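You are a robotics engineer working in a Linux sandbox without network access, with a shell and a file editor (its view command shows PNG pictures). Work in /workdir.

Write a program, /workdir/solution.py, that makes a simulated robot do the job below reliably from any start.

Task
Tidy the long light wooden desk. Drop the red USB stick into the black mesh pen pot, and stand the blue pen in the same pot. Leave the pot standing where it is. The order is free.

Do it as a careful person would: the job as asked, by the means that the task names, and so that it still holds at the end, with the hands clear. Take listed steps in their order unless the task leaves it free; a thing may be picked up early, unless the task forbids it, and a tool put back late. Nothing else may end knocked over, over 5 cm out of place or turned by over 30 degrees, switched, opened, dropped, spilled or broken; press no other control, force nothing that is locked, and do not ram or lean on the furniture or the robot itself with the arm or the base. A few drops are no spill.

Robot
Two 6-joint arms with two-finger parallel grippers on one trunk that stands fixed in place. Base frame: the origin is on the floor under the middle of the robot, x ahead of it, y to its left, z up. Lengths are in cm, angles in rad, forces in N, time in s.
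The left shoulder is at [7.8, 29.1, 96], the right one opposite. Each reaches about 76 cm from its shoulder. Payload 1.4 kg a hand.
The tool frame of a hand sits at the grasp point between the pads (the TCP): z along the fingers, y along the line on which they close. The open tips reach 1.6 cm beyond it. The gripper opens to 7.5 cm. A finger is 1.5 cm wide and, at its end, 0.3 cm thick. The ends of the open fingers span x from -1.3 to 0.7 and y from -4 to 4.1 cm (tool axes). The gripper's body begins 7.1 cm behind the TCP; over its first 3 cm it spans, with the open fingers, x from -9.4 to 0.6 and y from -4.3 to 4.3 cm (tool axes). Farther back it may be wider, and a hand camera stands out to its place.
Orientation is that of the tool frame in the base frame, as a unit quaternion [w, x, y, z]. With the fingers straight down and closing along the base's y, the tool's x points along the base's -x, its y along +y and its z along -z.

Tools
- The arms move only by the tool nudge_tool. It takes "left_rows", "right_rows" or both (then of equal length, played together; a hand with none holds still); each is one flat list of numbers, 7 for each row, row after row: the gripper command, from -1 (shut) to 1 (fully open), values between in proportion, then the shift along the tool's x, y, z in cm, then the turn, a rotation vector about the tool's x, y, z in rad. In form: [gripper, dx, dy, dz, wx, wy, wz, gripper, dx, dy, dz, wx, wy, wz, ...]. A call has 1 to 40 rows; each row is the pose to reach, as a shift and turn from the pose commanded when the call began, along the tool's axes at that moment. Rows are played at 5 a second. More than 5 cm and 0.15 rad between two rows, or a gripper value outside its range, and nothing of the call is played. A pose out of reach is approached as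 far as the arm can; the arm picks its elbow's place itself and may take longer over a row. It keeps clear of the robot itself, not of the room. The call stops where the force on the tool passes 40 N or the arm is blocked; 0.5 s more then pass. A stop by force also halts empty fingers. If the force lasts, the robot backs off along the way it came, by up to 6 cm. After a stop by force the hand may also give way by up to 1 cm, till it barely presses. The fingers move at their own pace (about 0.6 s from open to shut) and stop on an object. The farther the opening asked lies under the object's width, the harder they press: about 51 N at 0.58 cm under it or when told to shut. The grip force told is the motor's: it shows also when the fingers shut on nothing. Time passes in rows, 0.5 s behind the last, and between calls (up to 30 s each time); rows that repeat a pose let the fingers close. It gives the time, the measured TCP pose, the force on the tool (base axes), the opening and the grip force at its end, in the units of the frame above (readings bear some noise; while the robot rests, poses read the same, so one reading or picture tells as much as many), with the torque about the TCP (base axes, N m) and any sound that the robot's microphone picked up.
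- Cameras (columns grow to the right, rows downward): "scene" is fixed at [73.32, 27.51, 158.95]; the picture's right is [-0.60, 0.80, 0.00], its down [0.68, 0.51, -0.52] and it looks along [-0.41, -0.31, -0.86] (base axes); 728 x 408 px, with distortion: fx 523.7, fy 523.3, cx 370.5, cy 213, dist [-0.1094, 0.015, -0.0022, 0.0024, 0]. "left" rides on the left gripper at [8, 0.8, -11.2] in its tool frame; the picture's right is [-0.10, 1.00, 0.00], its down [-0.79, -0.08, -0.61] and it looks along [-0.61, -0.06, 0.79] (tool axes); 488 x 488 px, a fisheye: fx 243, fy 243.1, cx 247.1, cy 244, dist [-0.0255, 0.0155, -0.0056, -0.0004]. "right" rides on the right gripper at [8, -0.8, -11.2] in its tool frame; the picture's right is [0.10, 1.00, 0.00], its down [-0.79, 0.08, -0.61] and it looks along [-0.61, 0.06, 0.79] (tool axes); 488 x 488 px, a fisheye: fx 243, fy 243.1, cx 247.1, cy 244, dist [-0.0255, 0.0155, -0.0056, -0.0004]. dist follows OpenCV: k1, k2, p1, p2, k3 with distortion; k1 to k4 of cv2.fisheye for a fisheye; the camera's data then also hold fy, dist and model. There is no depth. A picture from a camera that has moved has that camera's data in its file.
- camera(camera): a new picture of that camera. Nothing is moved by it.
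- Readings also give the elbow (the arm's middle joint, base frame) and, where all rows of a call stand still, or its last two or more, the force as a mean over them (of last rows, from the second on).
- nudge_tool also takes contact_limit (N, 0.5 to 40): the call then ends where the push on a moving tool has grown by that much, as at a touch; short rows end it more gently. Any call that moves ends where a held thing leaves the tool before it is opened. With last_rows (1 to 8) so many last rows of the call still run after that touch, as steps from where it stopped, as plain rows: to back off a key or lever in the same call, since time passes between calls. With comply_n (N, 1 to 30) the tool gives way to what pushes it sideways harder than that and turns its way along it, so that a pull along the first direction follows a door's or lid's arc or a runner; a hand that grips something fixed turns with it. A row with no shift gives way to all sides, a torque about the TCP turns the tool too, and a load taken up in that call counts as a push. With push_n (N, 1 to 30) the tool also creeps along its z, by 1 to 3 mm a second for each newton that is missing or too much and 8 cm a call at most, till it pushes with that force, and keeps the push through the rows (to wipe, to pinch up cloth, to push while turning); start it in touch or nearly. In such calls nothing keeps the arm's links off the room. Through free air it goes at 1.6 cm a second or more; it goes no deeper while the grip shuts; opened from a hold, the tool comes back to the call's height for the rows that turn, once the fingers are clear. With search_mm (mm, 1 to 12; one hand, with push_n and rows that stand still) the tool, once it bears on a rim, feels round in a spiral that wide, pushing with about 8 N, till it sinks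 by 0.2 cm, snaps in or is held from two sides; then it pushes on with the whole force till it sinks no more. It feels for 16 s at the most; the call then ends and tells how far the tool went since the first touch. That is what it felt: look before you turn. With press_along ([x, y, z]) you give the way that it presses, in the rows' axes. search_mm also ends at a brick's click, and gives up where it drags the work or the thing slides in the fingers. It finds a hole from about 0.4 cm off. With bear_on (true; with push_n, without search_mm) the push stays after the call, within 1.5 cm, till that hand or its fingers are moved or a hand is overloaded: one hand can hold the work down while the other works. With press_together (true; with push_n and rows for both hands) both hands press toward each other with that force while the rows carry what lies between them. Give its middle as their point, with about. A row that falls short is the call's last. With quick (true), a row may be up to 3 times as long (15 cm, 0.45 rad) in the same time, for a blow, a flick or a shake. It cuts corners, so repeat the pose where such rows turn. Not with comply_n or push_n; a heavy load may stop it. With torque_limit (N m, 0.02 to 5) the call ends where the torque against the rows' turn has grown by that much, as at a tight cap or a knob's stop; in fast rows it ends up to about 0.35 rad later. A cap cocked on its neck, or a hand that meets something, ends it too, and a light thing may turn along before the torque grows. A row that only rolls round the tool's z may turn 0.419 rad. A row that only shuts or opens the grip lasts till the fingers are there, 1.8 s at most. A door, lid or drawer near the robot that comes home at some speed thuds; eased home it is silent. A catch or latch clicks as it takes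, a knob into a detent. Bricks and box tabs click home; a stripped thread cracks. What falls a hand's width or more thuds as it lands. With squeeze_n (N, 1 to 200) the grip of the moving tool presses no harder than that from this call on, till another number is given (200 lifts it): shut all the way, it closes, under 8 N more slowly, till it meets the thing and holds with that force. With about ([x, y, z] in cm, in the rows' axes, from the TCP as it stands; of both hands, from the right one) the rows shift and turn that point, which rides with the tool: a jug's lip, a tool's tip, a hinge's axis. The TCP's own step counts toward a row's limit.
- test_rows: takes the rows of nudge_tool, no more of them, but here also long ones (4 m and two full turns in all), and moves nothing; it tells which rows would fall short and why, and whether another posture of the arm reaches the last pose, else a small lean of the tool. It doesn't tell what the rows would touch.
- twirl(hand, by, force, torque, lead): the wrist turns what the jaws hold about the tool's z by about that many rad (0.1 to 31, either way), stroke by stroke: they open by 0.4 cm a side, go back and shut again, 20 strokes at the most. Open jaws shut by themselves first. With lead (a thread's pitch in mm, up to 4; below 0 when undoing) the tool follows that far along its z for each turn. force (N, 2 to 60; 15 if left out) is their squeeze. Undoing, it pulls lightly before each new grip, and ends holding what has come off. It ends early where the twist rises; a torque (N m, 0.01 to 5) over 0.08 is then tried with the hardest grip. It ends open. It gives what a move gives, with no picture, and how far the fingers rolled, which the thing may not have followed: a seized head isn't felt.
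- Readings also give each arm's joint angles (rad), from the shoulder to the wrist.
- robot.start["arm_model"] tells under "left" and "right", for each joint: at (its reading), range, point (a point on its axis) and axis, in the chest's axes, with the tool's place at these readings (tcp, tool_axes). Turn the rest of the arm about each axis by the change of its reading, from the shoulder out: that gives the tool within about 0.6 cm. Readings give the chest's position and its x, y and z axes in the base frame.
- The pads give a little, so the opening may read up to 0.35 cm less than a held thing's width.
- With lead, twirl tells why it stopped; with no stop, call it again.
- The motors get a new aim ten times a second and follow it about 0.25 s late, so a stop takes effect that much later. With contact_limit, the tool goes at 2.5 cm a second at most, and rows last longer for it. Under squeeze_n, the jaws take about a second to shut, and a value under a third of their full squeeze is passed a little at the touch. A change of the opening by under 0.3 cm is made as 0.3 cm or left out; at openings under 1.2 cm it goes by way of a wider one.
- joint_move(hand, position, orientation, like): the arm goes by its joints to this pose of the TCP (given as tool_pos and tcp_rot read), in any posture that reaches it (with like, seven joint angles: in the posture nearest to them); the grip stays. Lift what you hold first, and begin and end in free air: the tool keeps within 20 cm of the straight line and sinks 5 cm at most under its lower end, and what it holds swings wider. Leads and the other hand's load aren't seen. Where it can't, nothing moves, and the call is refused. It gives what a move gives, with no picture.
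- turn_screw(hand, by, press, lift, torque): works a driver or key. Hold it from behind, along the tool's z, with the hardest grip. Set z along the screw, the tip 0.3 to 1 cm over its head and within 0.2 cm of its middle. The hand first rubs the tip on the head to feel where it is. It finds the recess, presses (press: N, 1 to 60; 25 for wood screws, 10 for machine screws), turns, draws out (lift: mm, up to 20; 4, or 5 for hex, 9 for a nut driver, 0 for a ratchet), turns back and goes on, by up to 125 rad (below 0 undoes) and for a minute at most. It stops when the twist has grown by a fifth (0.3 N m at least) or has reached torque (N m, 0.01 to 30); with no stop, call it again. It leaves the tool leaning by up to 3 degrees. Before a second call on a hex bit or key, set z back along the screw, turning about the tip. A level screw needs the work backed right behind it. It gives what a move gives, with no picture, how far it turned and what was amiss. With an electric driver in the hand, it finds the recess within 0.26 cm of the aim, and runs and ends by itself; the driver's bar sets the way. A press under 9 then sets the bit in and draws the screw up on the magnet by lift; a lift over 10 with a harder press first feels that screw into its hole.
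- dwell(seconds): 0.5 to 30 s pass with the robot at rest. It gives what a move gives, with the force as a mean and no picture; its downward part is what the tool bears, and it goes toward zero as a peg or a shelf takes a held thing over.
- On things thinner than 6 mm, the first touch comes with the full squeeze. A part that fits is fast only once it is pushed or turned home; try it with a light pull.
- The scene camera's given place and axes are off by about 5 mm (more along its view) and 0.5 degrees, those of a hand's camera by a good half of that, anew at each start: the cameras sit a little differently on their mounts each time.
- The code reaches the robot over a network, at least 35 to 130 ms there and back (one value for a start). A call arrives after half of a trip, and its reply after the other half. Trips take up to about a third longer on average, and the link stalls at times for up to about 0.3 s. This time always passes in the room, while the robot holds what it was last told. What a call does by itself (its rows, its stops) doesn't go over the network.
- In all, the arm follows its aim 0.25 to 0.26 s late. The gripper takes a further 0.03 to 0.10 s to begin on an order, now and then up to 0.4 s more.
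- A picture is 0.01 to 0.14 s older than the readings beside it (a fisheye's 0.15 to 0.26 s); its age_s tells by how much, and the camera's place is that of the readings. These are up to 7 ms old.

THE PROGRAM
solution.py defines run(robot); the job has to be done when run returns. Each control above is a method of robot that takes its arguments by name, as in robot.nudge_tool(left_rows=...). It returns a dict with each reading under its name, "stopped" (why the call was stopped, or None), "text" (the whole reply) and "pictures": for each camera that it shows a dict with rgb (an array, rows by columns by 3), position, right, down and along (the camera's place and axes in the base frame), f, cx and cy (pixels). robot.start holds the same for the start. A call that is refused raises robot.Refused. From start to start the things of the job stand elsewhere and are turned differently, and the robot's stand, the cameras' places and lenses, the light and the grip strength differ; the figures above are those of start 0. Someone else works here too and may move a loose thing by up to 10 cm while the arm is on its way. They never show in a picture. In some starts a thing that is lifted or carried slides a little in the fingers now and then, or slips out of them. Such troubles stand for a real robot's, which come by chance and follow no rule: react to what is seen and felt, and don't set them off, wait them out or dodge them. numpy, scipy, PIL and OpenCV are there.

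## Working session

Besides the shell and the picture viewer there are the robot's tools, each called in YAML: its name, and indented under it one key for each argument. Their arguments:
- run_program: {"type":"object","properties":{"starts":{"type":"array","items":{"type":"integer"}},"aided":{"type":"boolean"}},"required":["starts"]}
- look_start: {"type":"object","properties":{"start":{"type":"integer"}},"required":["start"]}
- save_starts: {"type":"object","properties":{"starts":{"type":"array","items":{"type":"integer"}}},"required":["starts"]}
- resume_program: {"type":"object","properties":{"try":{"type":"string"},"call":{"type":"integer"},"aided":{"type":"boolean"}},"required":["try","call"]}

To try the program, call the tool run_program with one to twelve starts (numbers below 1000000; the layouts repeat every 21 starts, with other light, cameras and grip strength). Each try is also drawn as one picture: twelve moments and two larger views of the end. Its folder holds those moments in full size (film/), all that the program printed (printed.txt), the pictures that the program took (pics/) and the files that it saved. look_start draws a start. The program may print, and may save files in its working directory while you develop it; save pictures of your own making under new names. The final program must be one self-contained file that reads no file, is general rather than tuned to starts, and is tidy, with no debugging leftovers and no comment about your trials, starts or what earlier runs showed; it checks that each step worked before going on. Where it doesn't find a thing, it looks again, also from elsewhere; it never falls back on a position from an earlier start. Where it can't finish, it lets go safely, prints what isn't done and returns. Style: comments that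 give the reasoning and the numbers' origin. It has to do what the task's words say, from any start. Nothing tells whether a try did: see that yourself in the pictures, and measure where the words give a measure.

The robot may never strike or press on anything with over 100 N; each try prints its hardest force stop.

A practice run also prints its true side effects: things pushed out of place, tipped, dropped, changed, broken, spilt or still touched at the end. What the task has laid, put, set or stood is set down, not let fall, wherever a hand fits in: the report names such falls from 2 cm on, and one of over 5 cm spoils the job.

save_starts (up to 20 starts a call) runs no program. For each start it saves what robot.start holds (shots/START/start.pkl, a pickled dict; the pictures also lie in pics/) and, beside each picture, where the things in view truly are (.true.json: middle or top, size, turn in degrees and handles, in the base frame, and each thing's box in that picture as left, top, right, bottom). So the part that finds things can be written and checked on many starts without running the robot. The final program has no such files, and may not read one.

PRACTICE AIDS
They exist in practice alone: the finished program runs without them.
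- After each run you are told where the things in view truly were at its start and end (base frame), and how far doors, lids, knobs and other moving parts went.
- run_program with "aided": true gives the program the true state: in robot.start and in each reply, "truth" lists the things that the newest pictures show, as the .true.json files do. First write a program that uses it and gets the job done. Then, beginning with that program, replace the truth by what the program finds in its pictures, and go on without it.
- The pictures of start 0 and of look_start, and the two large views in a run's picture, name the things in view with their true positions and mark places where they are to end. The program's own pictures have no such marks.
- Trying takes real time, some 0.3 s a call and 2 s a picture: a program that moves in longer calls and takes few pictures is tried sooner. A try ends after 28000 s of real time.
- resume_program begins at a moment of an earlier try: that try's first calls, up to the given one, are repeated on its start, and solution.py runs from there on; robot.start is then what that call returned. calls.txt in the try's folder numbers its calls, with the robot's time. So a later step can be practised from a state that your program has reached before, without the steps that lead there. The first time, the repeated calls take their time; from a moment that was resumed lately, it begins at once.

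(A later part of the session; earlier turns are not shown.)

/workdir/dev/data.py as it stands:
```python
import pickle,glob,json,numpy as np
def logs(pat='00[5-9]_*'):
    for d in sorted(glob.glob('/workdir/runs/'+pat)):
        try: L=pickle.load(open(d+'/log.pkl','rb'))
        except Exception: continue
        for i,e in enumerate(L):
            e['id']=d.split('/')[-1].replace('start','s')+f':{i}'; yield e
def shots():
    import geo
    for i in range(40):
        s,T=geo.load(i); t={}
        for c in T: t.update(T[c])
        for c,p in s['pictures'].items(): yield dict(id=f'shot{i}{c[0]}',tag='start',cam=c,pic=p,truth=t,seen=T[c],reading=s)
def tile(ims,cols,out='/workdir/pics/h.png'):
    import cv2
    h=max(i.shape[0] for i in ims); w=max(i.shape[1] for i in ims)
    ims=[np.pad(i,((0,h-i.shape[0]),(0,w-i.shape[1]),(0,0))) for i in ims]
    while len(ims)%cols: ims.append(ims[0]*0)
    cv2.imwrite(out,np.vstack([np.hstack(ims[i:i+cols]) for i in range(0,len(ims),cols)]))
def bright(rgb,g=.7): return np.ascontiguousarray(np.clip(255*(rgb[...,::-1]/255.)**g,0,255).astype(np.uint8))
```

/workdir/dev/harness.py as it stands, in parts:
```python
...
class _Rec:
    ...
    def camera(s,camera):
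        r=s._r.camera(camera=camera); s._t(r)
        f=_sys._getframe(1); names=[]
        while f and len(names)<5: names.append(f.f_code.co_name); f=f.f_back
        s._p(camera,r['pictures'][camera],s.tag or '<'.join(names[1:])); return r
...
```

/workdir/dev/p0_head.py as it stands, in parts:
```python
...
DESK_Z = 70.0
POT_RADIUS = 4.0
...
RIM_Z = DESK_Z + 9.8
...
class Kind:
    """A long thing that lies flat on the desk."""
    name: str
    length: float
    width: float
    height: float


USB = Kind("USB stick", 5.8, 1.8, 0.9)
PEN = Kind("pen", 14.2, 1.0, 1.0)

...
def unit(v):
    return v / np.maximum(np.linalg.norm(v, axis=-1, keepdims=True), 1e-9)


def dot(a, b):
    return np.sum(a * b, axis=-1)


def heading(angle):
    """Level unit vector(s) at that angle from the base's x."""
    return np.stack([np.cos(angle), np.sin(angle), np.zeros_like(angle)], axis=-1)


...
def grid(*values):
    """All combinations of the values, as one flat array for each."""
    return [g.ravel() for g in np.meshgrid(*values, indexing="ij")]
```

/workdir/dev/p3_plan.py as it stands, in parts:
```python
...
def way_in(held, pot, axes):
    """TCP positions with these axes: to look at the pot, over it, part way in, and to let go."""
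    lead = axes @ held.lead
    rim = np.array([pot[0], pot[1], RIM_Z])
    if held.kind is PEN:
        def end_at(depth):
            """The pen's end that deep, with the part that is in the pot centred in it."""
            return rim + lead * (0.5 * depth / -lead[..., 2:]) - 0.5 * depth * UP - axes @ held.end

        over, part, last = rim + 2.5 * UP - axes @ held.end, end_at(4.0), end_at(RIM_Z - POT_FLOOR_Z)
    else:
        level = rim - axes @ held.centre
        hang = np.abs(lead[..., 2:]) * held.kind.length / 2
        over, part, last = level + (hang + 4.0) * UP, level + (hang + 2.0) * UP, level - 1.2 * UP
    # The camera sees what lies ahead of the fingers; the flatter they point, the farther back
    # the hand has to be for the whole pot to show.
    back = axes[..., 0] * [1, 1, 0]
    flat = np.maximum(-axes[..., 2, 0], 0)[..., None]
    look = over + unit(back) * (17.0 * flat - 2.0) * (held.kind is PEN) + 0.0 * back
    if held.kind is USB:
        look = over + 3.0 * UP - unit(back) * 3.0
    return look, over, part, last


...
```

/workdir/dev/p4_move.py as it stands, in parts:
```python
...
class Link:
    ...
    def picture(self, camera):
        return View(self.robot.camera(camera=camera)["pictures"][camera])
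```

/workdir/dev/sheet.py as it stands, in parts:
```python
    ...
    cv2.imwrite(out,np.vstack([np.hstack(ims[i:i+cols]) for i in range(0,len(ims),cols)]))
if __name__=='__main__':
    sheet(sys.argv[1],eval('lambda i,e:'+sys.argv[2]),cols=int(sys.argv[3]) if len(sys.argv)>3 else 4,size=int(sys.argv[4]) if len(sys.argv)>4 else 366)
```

View /workdir/pics/h.png

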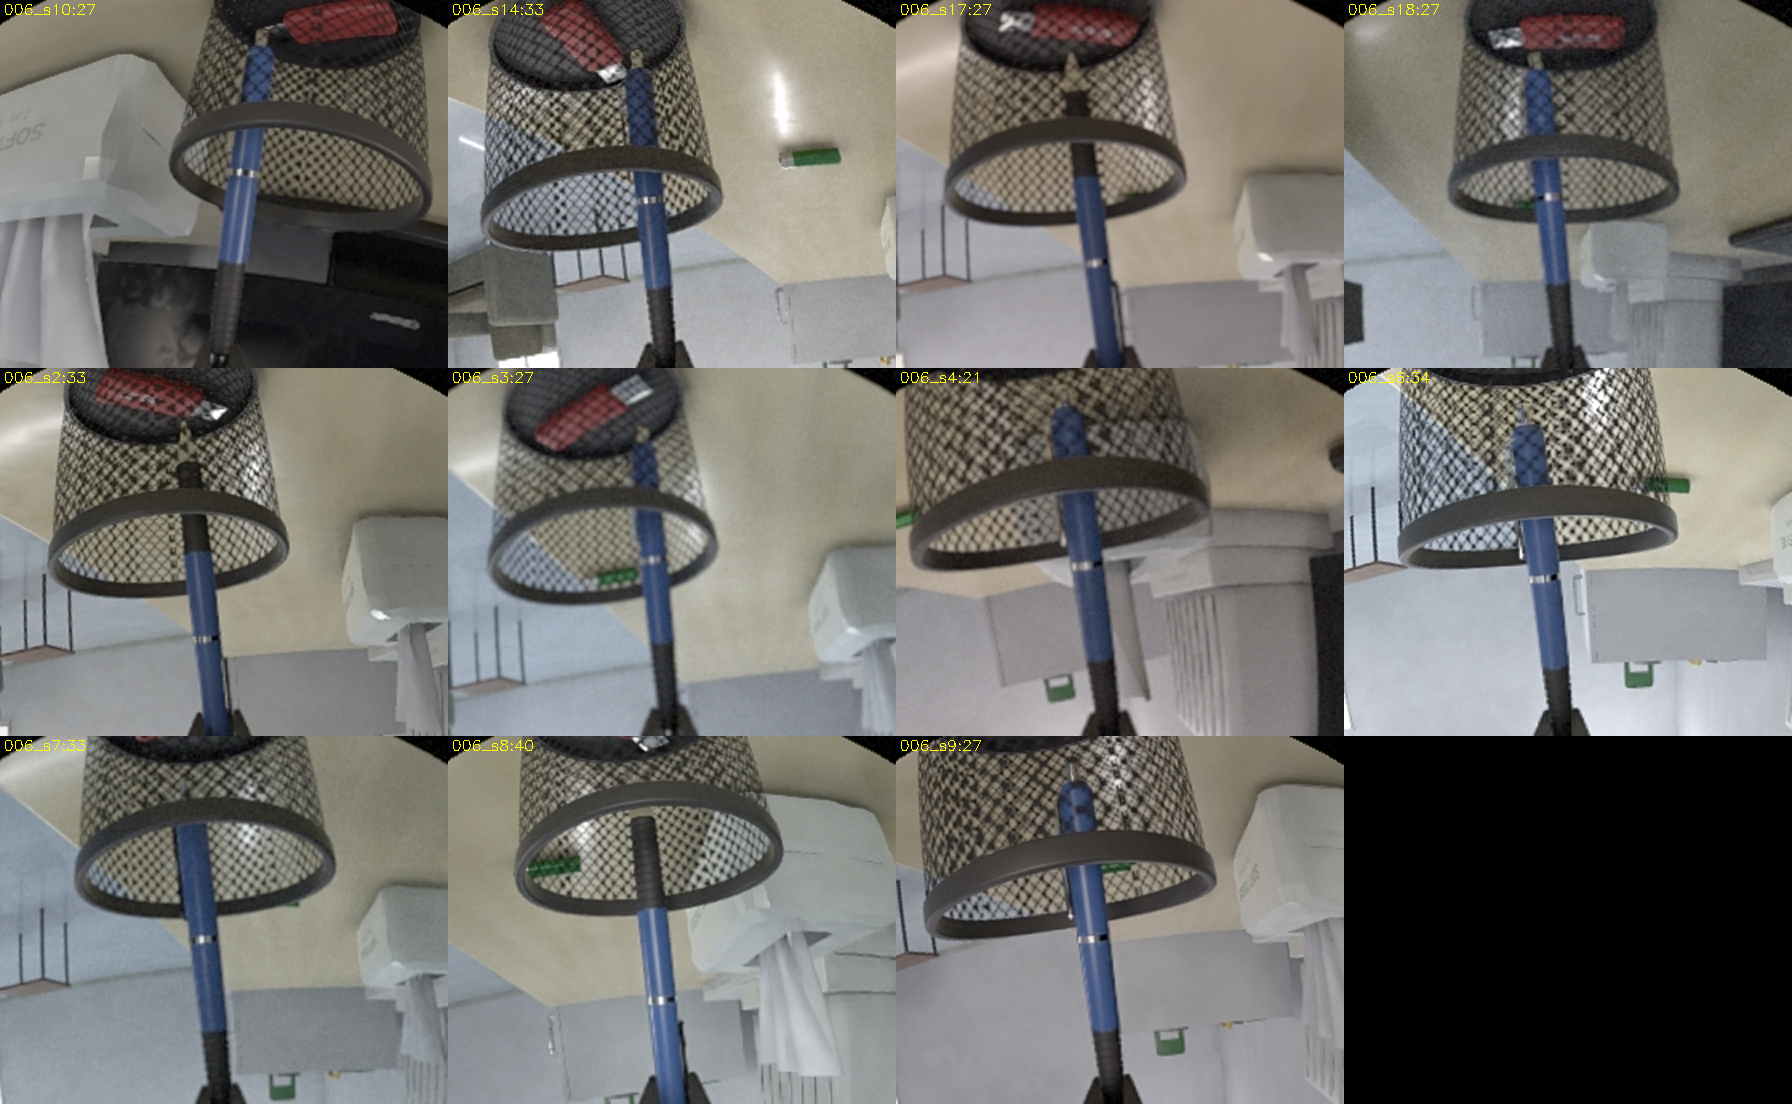

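```bash
cd /workdir/dev; cat > p1_vision.py <<'E'


# ------------------------------------------------------------------ seeing

CELL = 0.2
TOP_X, TOP_Y = np.meshgrid(np.arange(0, 100, CELL), np.arange(-70, 70, CELL), indexing="ij")
TOP = np.stack([TOP_X, TOP_Y, np.full_like(TOP_X, DESK_Z + 0.5)], axis=-1)  # all that the arms reach
RING = heading(np.linspace(0, 2 * np.pi, 40, endpoint=False))


def ramp(value, low, high):
    return np.clip((value - low) / (high - low), 0, 1)


class View:
    """A picture with its camera. Colours are taken as log ratios to the desk's wood, which
    removes the camera's own brightness and colour cast."""

    def __init__(self, picture):
        self.position = np.array(picture["position"], float)
        self.axes = np.column_stack([picture[name] for name in ("right", "down", "along")])
        self.focal = np.array([picture["f"], picture["fy"]])
        self.middle = np.array([picture["cx"], picture["cy"]])
        self.dist, self.fisheye = picture["dist"], picture["model"] == "fisheye"
        tone = np.log(cv2.GaussianBlur(np.float32(picture["rgb"]), (0, 0), 0.8) + 5)
        r, g, b = np.moveaxis(tone, -1, 0)
        yellowish = (abs(r - b - 0.3) < 0.2) & (abs(r - g - 0.06) < 0.12) & (g > np.log(50))
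        wood = np.median(tone[yellowish], axis=0) if yellowish.any() else np.log([105, 100, 80])
        r, g, b = np.moveaxis(tone - wood, -1, 0)
        self.light = (r + g + b) / 3
        self.wood = np.float32((abs(r - b) < 0.16) & (abs(r - g) < 0.1) & (self.light > -0.7))
        # The stick is about 0.9 redder than wood, the pen 1.0 bluer and dark in red; the floor is
        # 0.55 bluer but as bright as the wood.
        self.colour = {USB: ramp(r - g, 0.25, 0.65),
                       PEN: ramp(b - r, 0.45, 0.85) * ramp(b - g, 0.2, 0.45)}

    def project(self, points):
        """Pixels (column, row) of these points; -1 for those outside the lens's field."""
        x, y, z = np.moveaxis((points - self.position) @ self.axes, -1, 0)
        off_axis = np.hypot(x, y) + 1e-9
        angle = np.arctan2(off_axis, z)
        k = self.dist
        if self.fisheye:
            gain = angle * np.polyval([k[3], k[2], k[1], k[0], 1], angle ** 2) / off_axis
            u, v = x * gain, y * gain
        else:
            x, y = x / np.maximum(z, 1), y / np.maximum(z, 1)
            square = x * x + y * y
            gain = np.polyval([k[4], k[1], k[0], 1], square)
            u = x * gain + 2 * k[2] * x * y + k[3] * (square + 2 * x * x)
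            v = y * gain + 2 * k[3] * x * y + k[2] * (square + 2 * y * y)
        pixels = np.stack([u, v], axis=-1) * self.focal + self.middle
        return np.where(angle[..., None] < (1.12 if self.fisheye else 0.8), pixels, -1.0)

    def sample(self, image, points, outside=0.0):
        """The image's values where these points show."""
        column, row = np.moveaxis(self.project(points), -1, 0)
        return ndimage.map_coordinates(image, [row, column], order=1, cval=outside)


def climb(match, candidates, step):
    """The best match near the candidates: keep the best few, scatter new ones about them and
    narrow the scatter. Returns its parameters and its score."""
    noise = np.random.default_rng(0)
    for narrowing in 0.75 ** np.arange(10):
        best = candidates[np.argsort(-match(candidates))[:25]]
        near = np.repeat(best, 16, axis=0)
        candidates = np.vstack([best, near + narrowing * step * noise.normal(size=near.shape)])
    scores = match(candidates)
    return candidates[np.argmax(scores)], scores.max()


@dataclass
class Pot:
    """The pot as one picture shows it: a hand's misread pose shifts and tilts all it sees."""
    rim: np.ndarray
    up: np.ndarray


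def pot_match(view, poses):
    """How much of the rim shows as a dark band and of the foot as a dark disc, each 0 to 1, for
    poses (rim centre, tilt along x and y). The mesh between them is too faint to use."""
    up = unit(np.column_stack([poses[:, 3:], np.ones(len(poses))]))[:, None]
    outward = RING - up * dot(RING, up)[..., None]

    def across(drop, radius, offsets):
        circle = poses[:, None, :3] - drop * up + radius * outward
        normal = unit(np.cross(np.cross(up, outward), circle - view.position))
        normal *= -np.sign(dot(up, circle - view.position))[..., None] * -1
        return [view.sample(view.light, circle + d * normal, np.nan) for d in offsets]

    inner, band, outer = across(0.3, POT_RADIUS - 0.1, (-0.65, 0, 0.65))
    rim = np.tanh(np.maximum(np.minimum(inner, outer) - band, 0) / 0.3)
    inner, outer = across(RIM_Z - DESK_Z - 0.25, POT_RADIUS, (-0.45, 0.45))
    foot = np.tanh(np.maximum(outer - inner, 0) / 0.45) * ramp(-inner, 0.4, 0.7)
    return np.nan_to_num(rim).mean(axis=1), np.nan_to_num(foot).mean(axis=1)
E
cat p0_head.py p1_vision.py > vis.py
cat > t_pot.py <<'E'
import data,vis,cv2,numpy as np,time,sys
from vis import *
def draw(e,v,p,txt,size=300,col=(0,255,0)):
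    im=data.bright(e['pic']['rgb']); 
    up=unit(np.array([p[3],p[4],1])); o=RING-up*dot(RING,up)[:,None]
    px=np.vstack([v.project(p[:3]+4*o),v.project(p[:3]-9.8*up+4*o)]); ok=px[:,0]>0
    if not ok.any(): return np.zeros((size,size,3),np.uint8)
    c=(px[ok].min(0)+px[ok].max(0))/2; r=max(np.ptp(px[ok],axis=0).max()*.75,30); k=size/2/r
    M=np.array([[k,0,size/2-k*c[0]],[0,k,size/2-k*c[1]]]); im=cv2.warpAffine(im,M,(size,size),flags=cv2.INTER_CUBIC)
    for q in px[ok]: cv2.circle(im,tuple(((q-c)*k+size/2).round().astype(int)),1,col,-1)
    for j,t in enumerate(txt.split('\n')): cv2.putText(im,t,(2,12+13*j),0,.42,(0,255,255),1)
    return im
if __name__=='__main__':
    ims=[]
    for e in data.shots():
        if e['cam']!='scene': continue
        v=View(e['pic']); t0=time.time()
        x,y=grid(np.arange(10,85,1.),np.arange(-50,50,1.)); c=np.column_stack([x,y,x*0+RIM_Z,x*0,x*0])
        p,s=climb(lambda p:sum(pot_match(v,p)),c,np.array([.5,.5,0,0,0]))
        T=np.array(e['truth']['pen pot']['centre']); a,b=pot_match(v,p[None])
        far=np.hypot(*(c[:,:2]-T[:2]).T)>10
        p2,s2=climb(lambda p:sum(pot_match(v,p))*(np.hypot(*(p[:,:2]-T[:2]).T)>10),c[far],np.array([.5,.5,0,0,0]))
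        print(e['id'],(p[:2]-T[:2]).round(1),a.round(2),b.round(2),'second',round(s2,2),np.round(pot_match(v,p2[None]),2).ravel(),round(time.time()-t0,1))
        ims.append(draw(e,v,p,e['id'],200))
    data.tile(ims,8)
E
python3 t_pot.py
```

```text
shot0s [-0.8 -0.1] [0.49] [0.95] second 0.66 [0.08 0.58] 0.6
shot1s [ 0.2 -0.7] [0.83] [0.87] second 0.67 [0.01 0.65] 0.6
shot2s [-0.3 -0.2] [0.63] [0.96] second 0.71 [0.   0.71] 0.6
shot3s [-0.9  0.1] [0.67] [0.68] second 0.53 [0.01 0.52] 0.6
shot4s [ 0.9 -0.6] [0.78] [0.81] second 0.5 [0.03 0.48] 0.6
shot5s [0.2 0.1] [0.83] [0.83] second 0.67 [0.01 0.66] 0.6
shot6s [ 0.4 -0.6] [0.68] [0.95] second 0.64 [0.11 0.53] 0.6
shot7s [ 0.5 -0.6] [0.96] [0.83] second 0.8 [0.05 0.75] 0.6
shot8s [-0.   0.4] [0.69] [0.94] second 0.59 [0.01 0.58] 0.6
shot9s [ 0.4 -1.7] [0.78] [0.94] second 0.85 [0.1  0.76] 0.6
shot10s [-0.4 -0.4] [0.68] [0.94] second 0.65 [0.01 0.65] 0.6
shot11s [-1.2 -0. ] [0.75] [0.88] second 0.62 [0.01 0.62] 0.6
shot12s [-0.4 -0.5] [0.09] [0.91] second 0.52 [0.01 0.51] 0.6
shot13s [ 0.6 -0.4] [0.75] [0.88] second 0.55 [0.04 0.5 ] 0.5
shot14s [0.  0.2] [0.71] [0.91] second 0.65 [0.05 0.61] 0.6
shot15s [0.9 0.6] [0.67] [0.95] second 0.63 [0.18 0.45] 0.6
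shot16s [-0.9 -0.5] [0.65] [0.89] second 0.5 [0.01 0.49] 0.6
shot17s [-1.6  0.6] [0.61] [0.88] second 0.56 [0.   0.56] 0.6
shot18s [0.7 1.3] [0.91] [0.88] second 0.74 [0.04 0.71] 0.7
shot19s [-0.4  1.2] [0.7] [0.92] second 0.7 [0.13 0.56] 0.6
shot20s [-0.8  0.7] [0.65] [0.9] second 0.49 [0.03 0.47] 0.6
shot21s [-0.1 -0.9] [0.7] [0.76] second 0.53 [0.   0.53] 0.5
shot22s [-0.8 -0.3] [0.39] [0.67] second 0.53 [0.01 0.53] 0.6
shot23s [ 0.3 -0.8] [0.92] [0.94] second 0.76 [0.01 0.75] 0.6
shot24s [ 0.1 -0.1] [0.71] [0.92] second 0.62 [0.04 0.59] 0.6
shot25s [0.  0.4] [0.64] [0.93] second 0.63 [0.08 0.56] 0.7
shot26s [-0.6  0.3] [0.8] [0.87] second 0.67 [0.07 0.59] 0.7
shot27s [-0.9 -0.7] [0.7] [0.93] second 0.52 [0.02 0.51] 0.7
shot28s [ 0.4 -0. ] [0.48] [0.76] second 0.56 [0.12 0.44] 0.6
shot29s [ 0.5 -0.4] [0.78] [0.96] second 0.6 [0.  0.6] 0.7
shot30s [-0.8 -0. ] [0.64] [0.9] second 0.5 [0.05 0.45] 0.7
shot31s [0.  0.9] [0.67] [0.92] second 0.56 [0.   0.56] 0.7
shot32s [ 0.2 -0.8] [0.68] [0.86] second 0.61 [0.01 0.6 ] 0.6
shot33s [-0.9 -0.3] [0.63] [0.94] second 0.52 [0.03 0.49] 0.7
shot34s [-0.9  1.3] [0.89] [0.88] second 0.64 [0.01 0.63] 0.7
shot35s [0.4 0.7] [0.71] [0.93] second 0.67 [0.07 0.6 ] 0.7
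shot36s [-0.9 -0.6] [0.66] [0.94] second 0.54 [0.06 0.48] 0.7
shot37s [-1.1  0.8] [0.74] [0.79] second 0.64 [0.01 0.63] 0.7
shot38s [-0.8  0.7] [0.7] [0.89] second 0.66 [0.18 0.48] 0.7
shot39s [ 0.3 -0.5] [0.71] [0.9] second 0.7 [0.03 0.67] 0.7
```

View /workdir/pics/h.png

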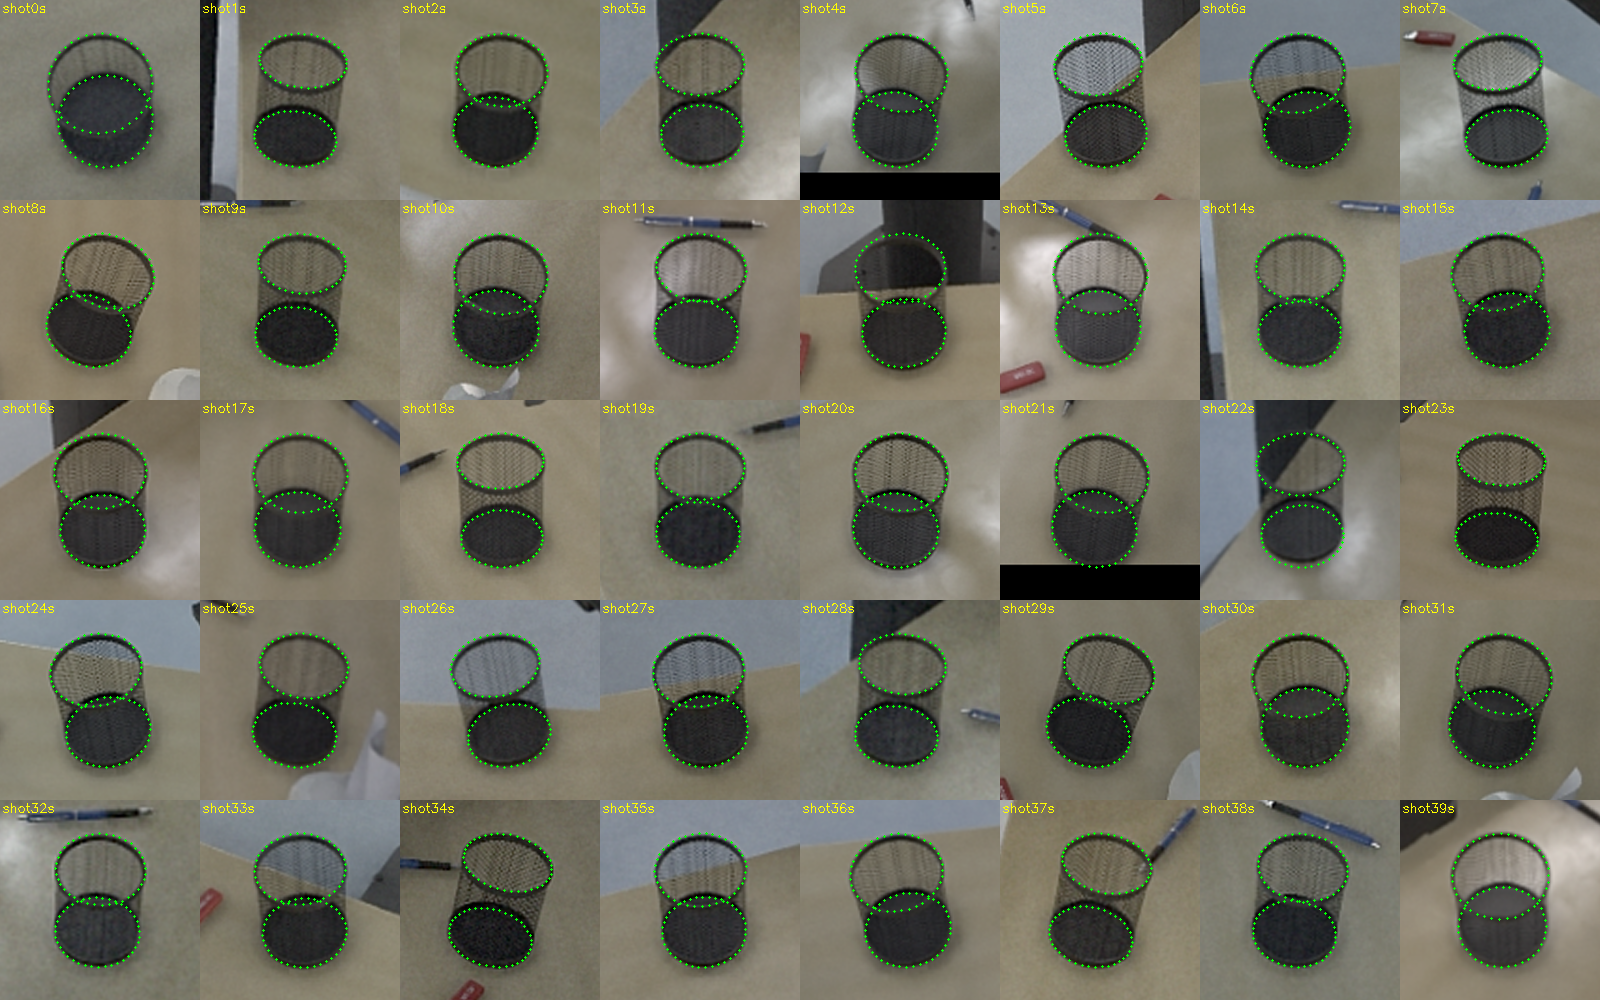

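```bash
cd /workdir/dev; python3 - <<'E'
s=open('p1_vision.py').read()
a=s.index('@dataclass\nclass Pot')
s=s[:a]+'''def pot_match(view, poses):
    """How well pots in these poses (rim centre, tilt along x and y) match, from 0 to 2: the share
    of the rim that shows as a dark band, plus that of the foot that shows as a dark disc on wood."""
    up = unit(np.column_stack([poses[:, 3:], np.ones(len(poses))]))[:, None]
    outward = RING - up * dot(RING, up)[..., None]

    def circle(drop, radius):
        points = poses[:, None, :3] - drop * up + radius * outward
        return points, unit(np.cross(points - view.position, np.cross(up, outward)))

    band, across = circle(0.3, POT_RADIUS - 0.1)  # the band is 0.6 cm high
    inner, on, outer = (view.sample(view.light, band + d * across, np.nan) for d in (-0.65, 0, 0.65))
    rim = np.tanh(np.maximum(np.minimum(inner, outer) - on, 0) / 0.3)
    edge, across = circle(RIM_Z - DESK_Z - 0.25, POT_RADIUS)
    inner, outer = (view.sample(view.light, edge + d * across, np.nan) for d in (-0.45, 0.45))
    foot = np.tanh(np.maximum(outer - inner, 0) / 0.45) * ramp(-inner, 0.4, 0.7)
    on_desk = ramp(view.sample(view.wood, edge + 1.5 * across).mean(axis=1), 0, 0.15)
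    return np.nan_to_num(rim).mean(axis=1) + np.nan_to_num(foot).mean(axis=1) * on_desk


def find_pot(view):
    """The rim's centre from afar, searched for all over the desk, or None."""
    x, y = grid(np.arange(10, 85.0), np.arange(-55, 55.0))
    poses = np.column_stack([x, y, np.tile([RIM_Z, 0, 0], (len(x), 1))])
    best, score = climb(lambda p: pot_match(view, p), poses, np.array([0.5, 0.5, 0, 0, 0]))
    return best[:3], score


def fit_pot(view, guess, spread):
    """The rim's centre from close by, in the frame of the hand's readings, and the match. These
    are off by up to 3 cm and 7 degrees, so height and tilt are fitted too, held lightly to the guess."""
    scale = np.array([spread, spread, min(spread, 1.5), 0.06, 0.06])
    start = np.array([*guess, 0, 0])

    def match(poses):
        return pot_match(view, poses) - 0.01 * np.sum(((poses - start) / scale) ** 2, axis=1)

    poses = start + scale * np.random.default_rng(0).normal(size=(8000, 5))
    best, score = climb(match, poses, np.array([0.5, 0.5, 0.5, 0.04, 0.04]))
    return best, score


def pen_match(view, centres, axes):
    """From 0 to 1, how well the blue in the picture begins and ends where such pens have theirs."""
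    along = np.arange(-7.4, 4.5, 0.3)
    barrel = (along > PEN.coloured[0]) & (along < PEN.coloured[1])
    blue = view.sample(view.soft_blue, centres[:, None] + along[:, None] * axes[:, None])
    return blue[:, barrel].mean(axis=1) - 0.5 * blue[:, ~barrel].mean(axis=1)
'''
s=s.replace('''ramp(b - g, 0.2, 0.45)}
''','''ramp(b - g, 0.2, 0.45)}
        self.soft_blue = cv2.GaussianBlur(self.colour[PEN], (0, 0), 2)
''')
open('p1_vision.py','w').write(s)
s=open('p0_head.py').read()
s=s.replace('''    height: float

''','''    coloured: tuple  # where its red or blue part begins and ends, from the middle along the axis

''').replace('5.8, 1.8, 0.9)','5.8, 1.8, (-2.9, 1.6))').replace('14.2, 1.0, 1.0)','14.2, 1.0, (-6.2, 2.7))')
open('p0_head.py','w').write(s)
E
cat p0_head.py p1_vision.py > vis.py
cat > t_pot2.py <<'E'
import data,vis,cv2,numpy as np,time,sys
from vis import *
from t_pot import draw
ims=[]
tags=sys.argv[1].split(',')
for e in data.logs():
    if e['cam']=='scene' or e['tag'] not in tags: continue
    v=View(e['pic']); t0=time.time()
    T=np.array(e['truth']['pen pot']['centre']); T[2]=RIM_Z
    p,s=fit_pot(v,T,2.0)
    print(e['id'],e['tag'],(p[:3]-T).round(1),np.degrees(p[3:]).round(),round(s,2),round(time.time()-t0,1))
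    ims.append(draw(e,v,p,f"{e['id']} {e['tag']}\n{s:.2f}",225))
data.tile(ims,8)
E
python3 t_pot2.py pen_look,pen_over,pen_part
```

```text
005_s0:26 pen_look [-0.1  0.2 -1.1] [1. 0.] 0.8 0.4
005_s0:28 pen_over [ 0.5 -1.8 -1.2] [ 1. -1.] 0.2 0.3
005_s0:29 pen_part [ 0.9 -0.9 -1. ] [-1.  2.] 0.86 0.3
005_s1:26 pen_look [ 0.7 -0.6 -1.3] [-0. -0.] 1.32 0.3
005_s1:28 pen_over [ 0.6 -0.2 -1. ] [1. 2.] 0.29 0.3
005_s1:29 pen_part [ 0.9 -0.1 -1.1] [-4. -2.] 1.06 0.3
005_s13:26 pen_look [ 0.6  0.7 -0.8] [-4. -0.] 1.38 0.3
005_s13:28 pen_over [ 0.4  0.4 -0.2] [ 2. -3.] 0.59 0.3
005_s13:29 pen_part [ 0.2 -0.1 -0.8] [-3.  2.] 1.25 0.3
005_s5:33 pen_look [ 0.7  0.7 -0.6] [-3. -2.] 1.48 0.3
005_s5:35 pen_over [0.3 0.2 0. ] [-0.  1.] 0.59 0.3
005_s5:36 pen_part [ 0.4  0.1 -0.3] [-2. -3.] 1.24 0.3
006_s10:24 pen_look [-0.7  1.1  2.7] [-4. -7.] 1.25 0.3
006_s10:26 pen_over [-0.9  2.   2.2] [ 1. -3.] 0.61 0.3
006_s10:27 pen_part [0.2 3.5 0.4] [-0. -9.] 0.97 0.2
006_s14:30 pen_look [-1.2 -1.4  2.9] [-2.  7.] 1.48 0.3
006_s14:32 pen_over [-1.  -2.2  1.6] [-2. 11.] 0.87 0.3
006_s14:33 pen_part [-0.9 -2.1  1.7] [-2.  8.] 1.44 0.3
006_s17:24 pen_look [ 0.2 -1.5  2.7] [-6.  4.] 1.55 0.3
006_s17:26 pen_over [ 0.3 -1.9  1.9] [-1.  0.] 0.74 0.3
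006_s17:27 pen_part [ 0.1 -1.8  1.5] [-6.  5.] 1.45 0.3
006_s18:24 pen_look [ 1.4 -1.3  1.1] [-6.  3.] 1.53 0.3
006_s18:26 pen_over [ 1.4 -1.5  1.4] [-4. -3.] 0.7 0.3
006_s18:27 pen_part [ 1.2 -2.2  1. ] [-5.  4.] 1.44 0.3
006_s2:30 pen_look [ 0.1 -1.2  2.8] [-4.  5.] 1.54 0.3
006_s2:32 pen_over [ 0.3 -1.9  2.1] [ 0. -1.] 0.69 0.3
006_s2:33 pen_part [ 0.2 -1.8  1.7] [-5.  5.] 1.48 0.3
006_s3:24 pen_look [-0.7 -2.4  2.5] [-0.  2.] 1.34 0.3
006_s3:26 pen_over [-0.1 -2.4  1.6] [-3.  6.] 1.03 0.3
006_s3:27 pen_part [-0.3 -1.9  1.3] [-3.  8.] 1.48 0.3
006_s4:18 pen_look [-0.4 -1.1  0.6] [-1.  5.] 1.34 0.3
006_s4:20 pen_over [ 0.3 -2.2  0.2] [ 3. -2.] 0.51 0.2
006_s4:21 pen_part [-0.1 -1.1  0.2] [-3.  7.] 1.11 0.3
006_s6:31 pen_look [ 0.6 -0.8  0.4] [-3.  2.] 1.44 0.3
006_s6:33 pen_over [ 1.2 -1.   0.4] [ 2. -3.] 0.57 0.3
006_s6:34 pen_part [ 2.6 -3.7  0.4] [ 3. -7.] 1.21 0.3
006_s7:30 pen_look [ 0.3  0.4 -0.1] [-2.  0.] 1.59 0.3
006_s7:32 pen_over [ 0.7 -0.2  0.1] [ 1. -5.] 0.56 0.3
006_s7:33 pen_part [ 0.4 -0.3 -0.2] [-3.  3.] 1.28 0.3
006_s8:37 pen_look [-0.9 -0.1  0.2] [-1.  3.] 1.62 0.3
006_s8:39 pen_over [ 0.4 -0.4 -0.3] [ 2. -5.] 0.56 0.3
006_s8:40 pen_part [ 0.4  0.3 -0.7] [-2.  6.] 1.15 0.2
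006_s9:24 pen_look [-0.8 -1.3  0.4] [-1.  6.] 1.34 0.3
006_s9:26 pen_over [ 0.  -2.4 -0.1] [ 2. -6.] 0.54 0.3
006_s9:27 pen_part [ 0.1 -0.8  0.1] [0. 8.] 1.12 0.3
```

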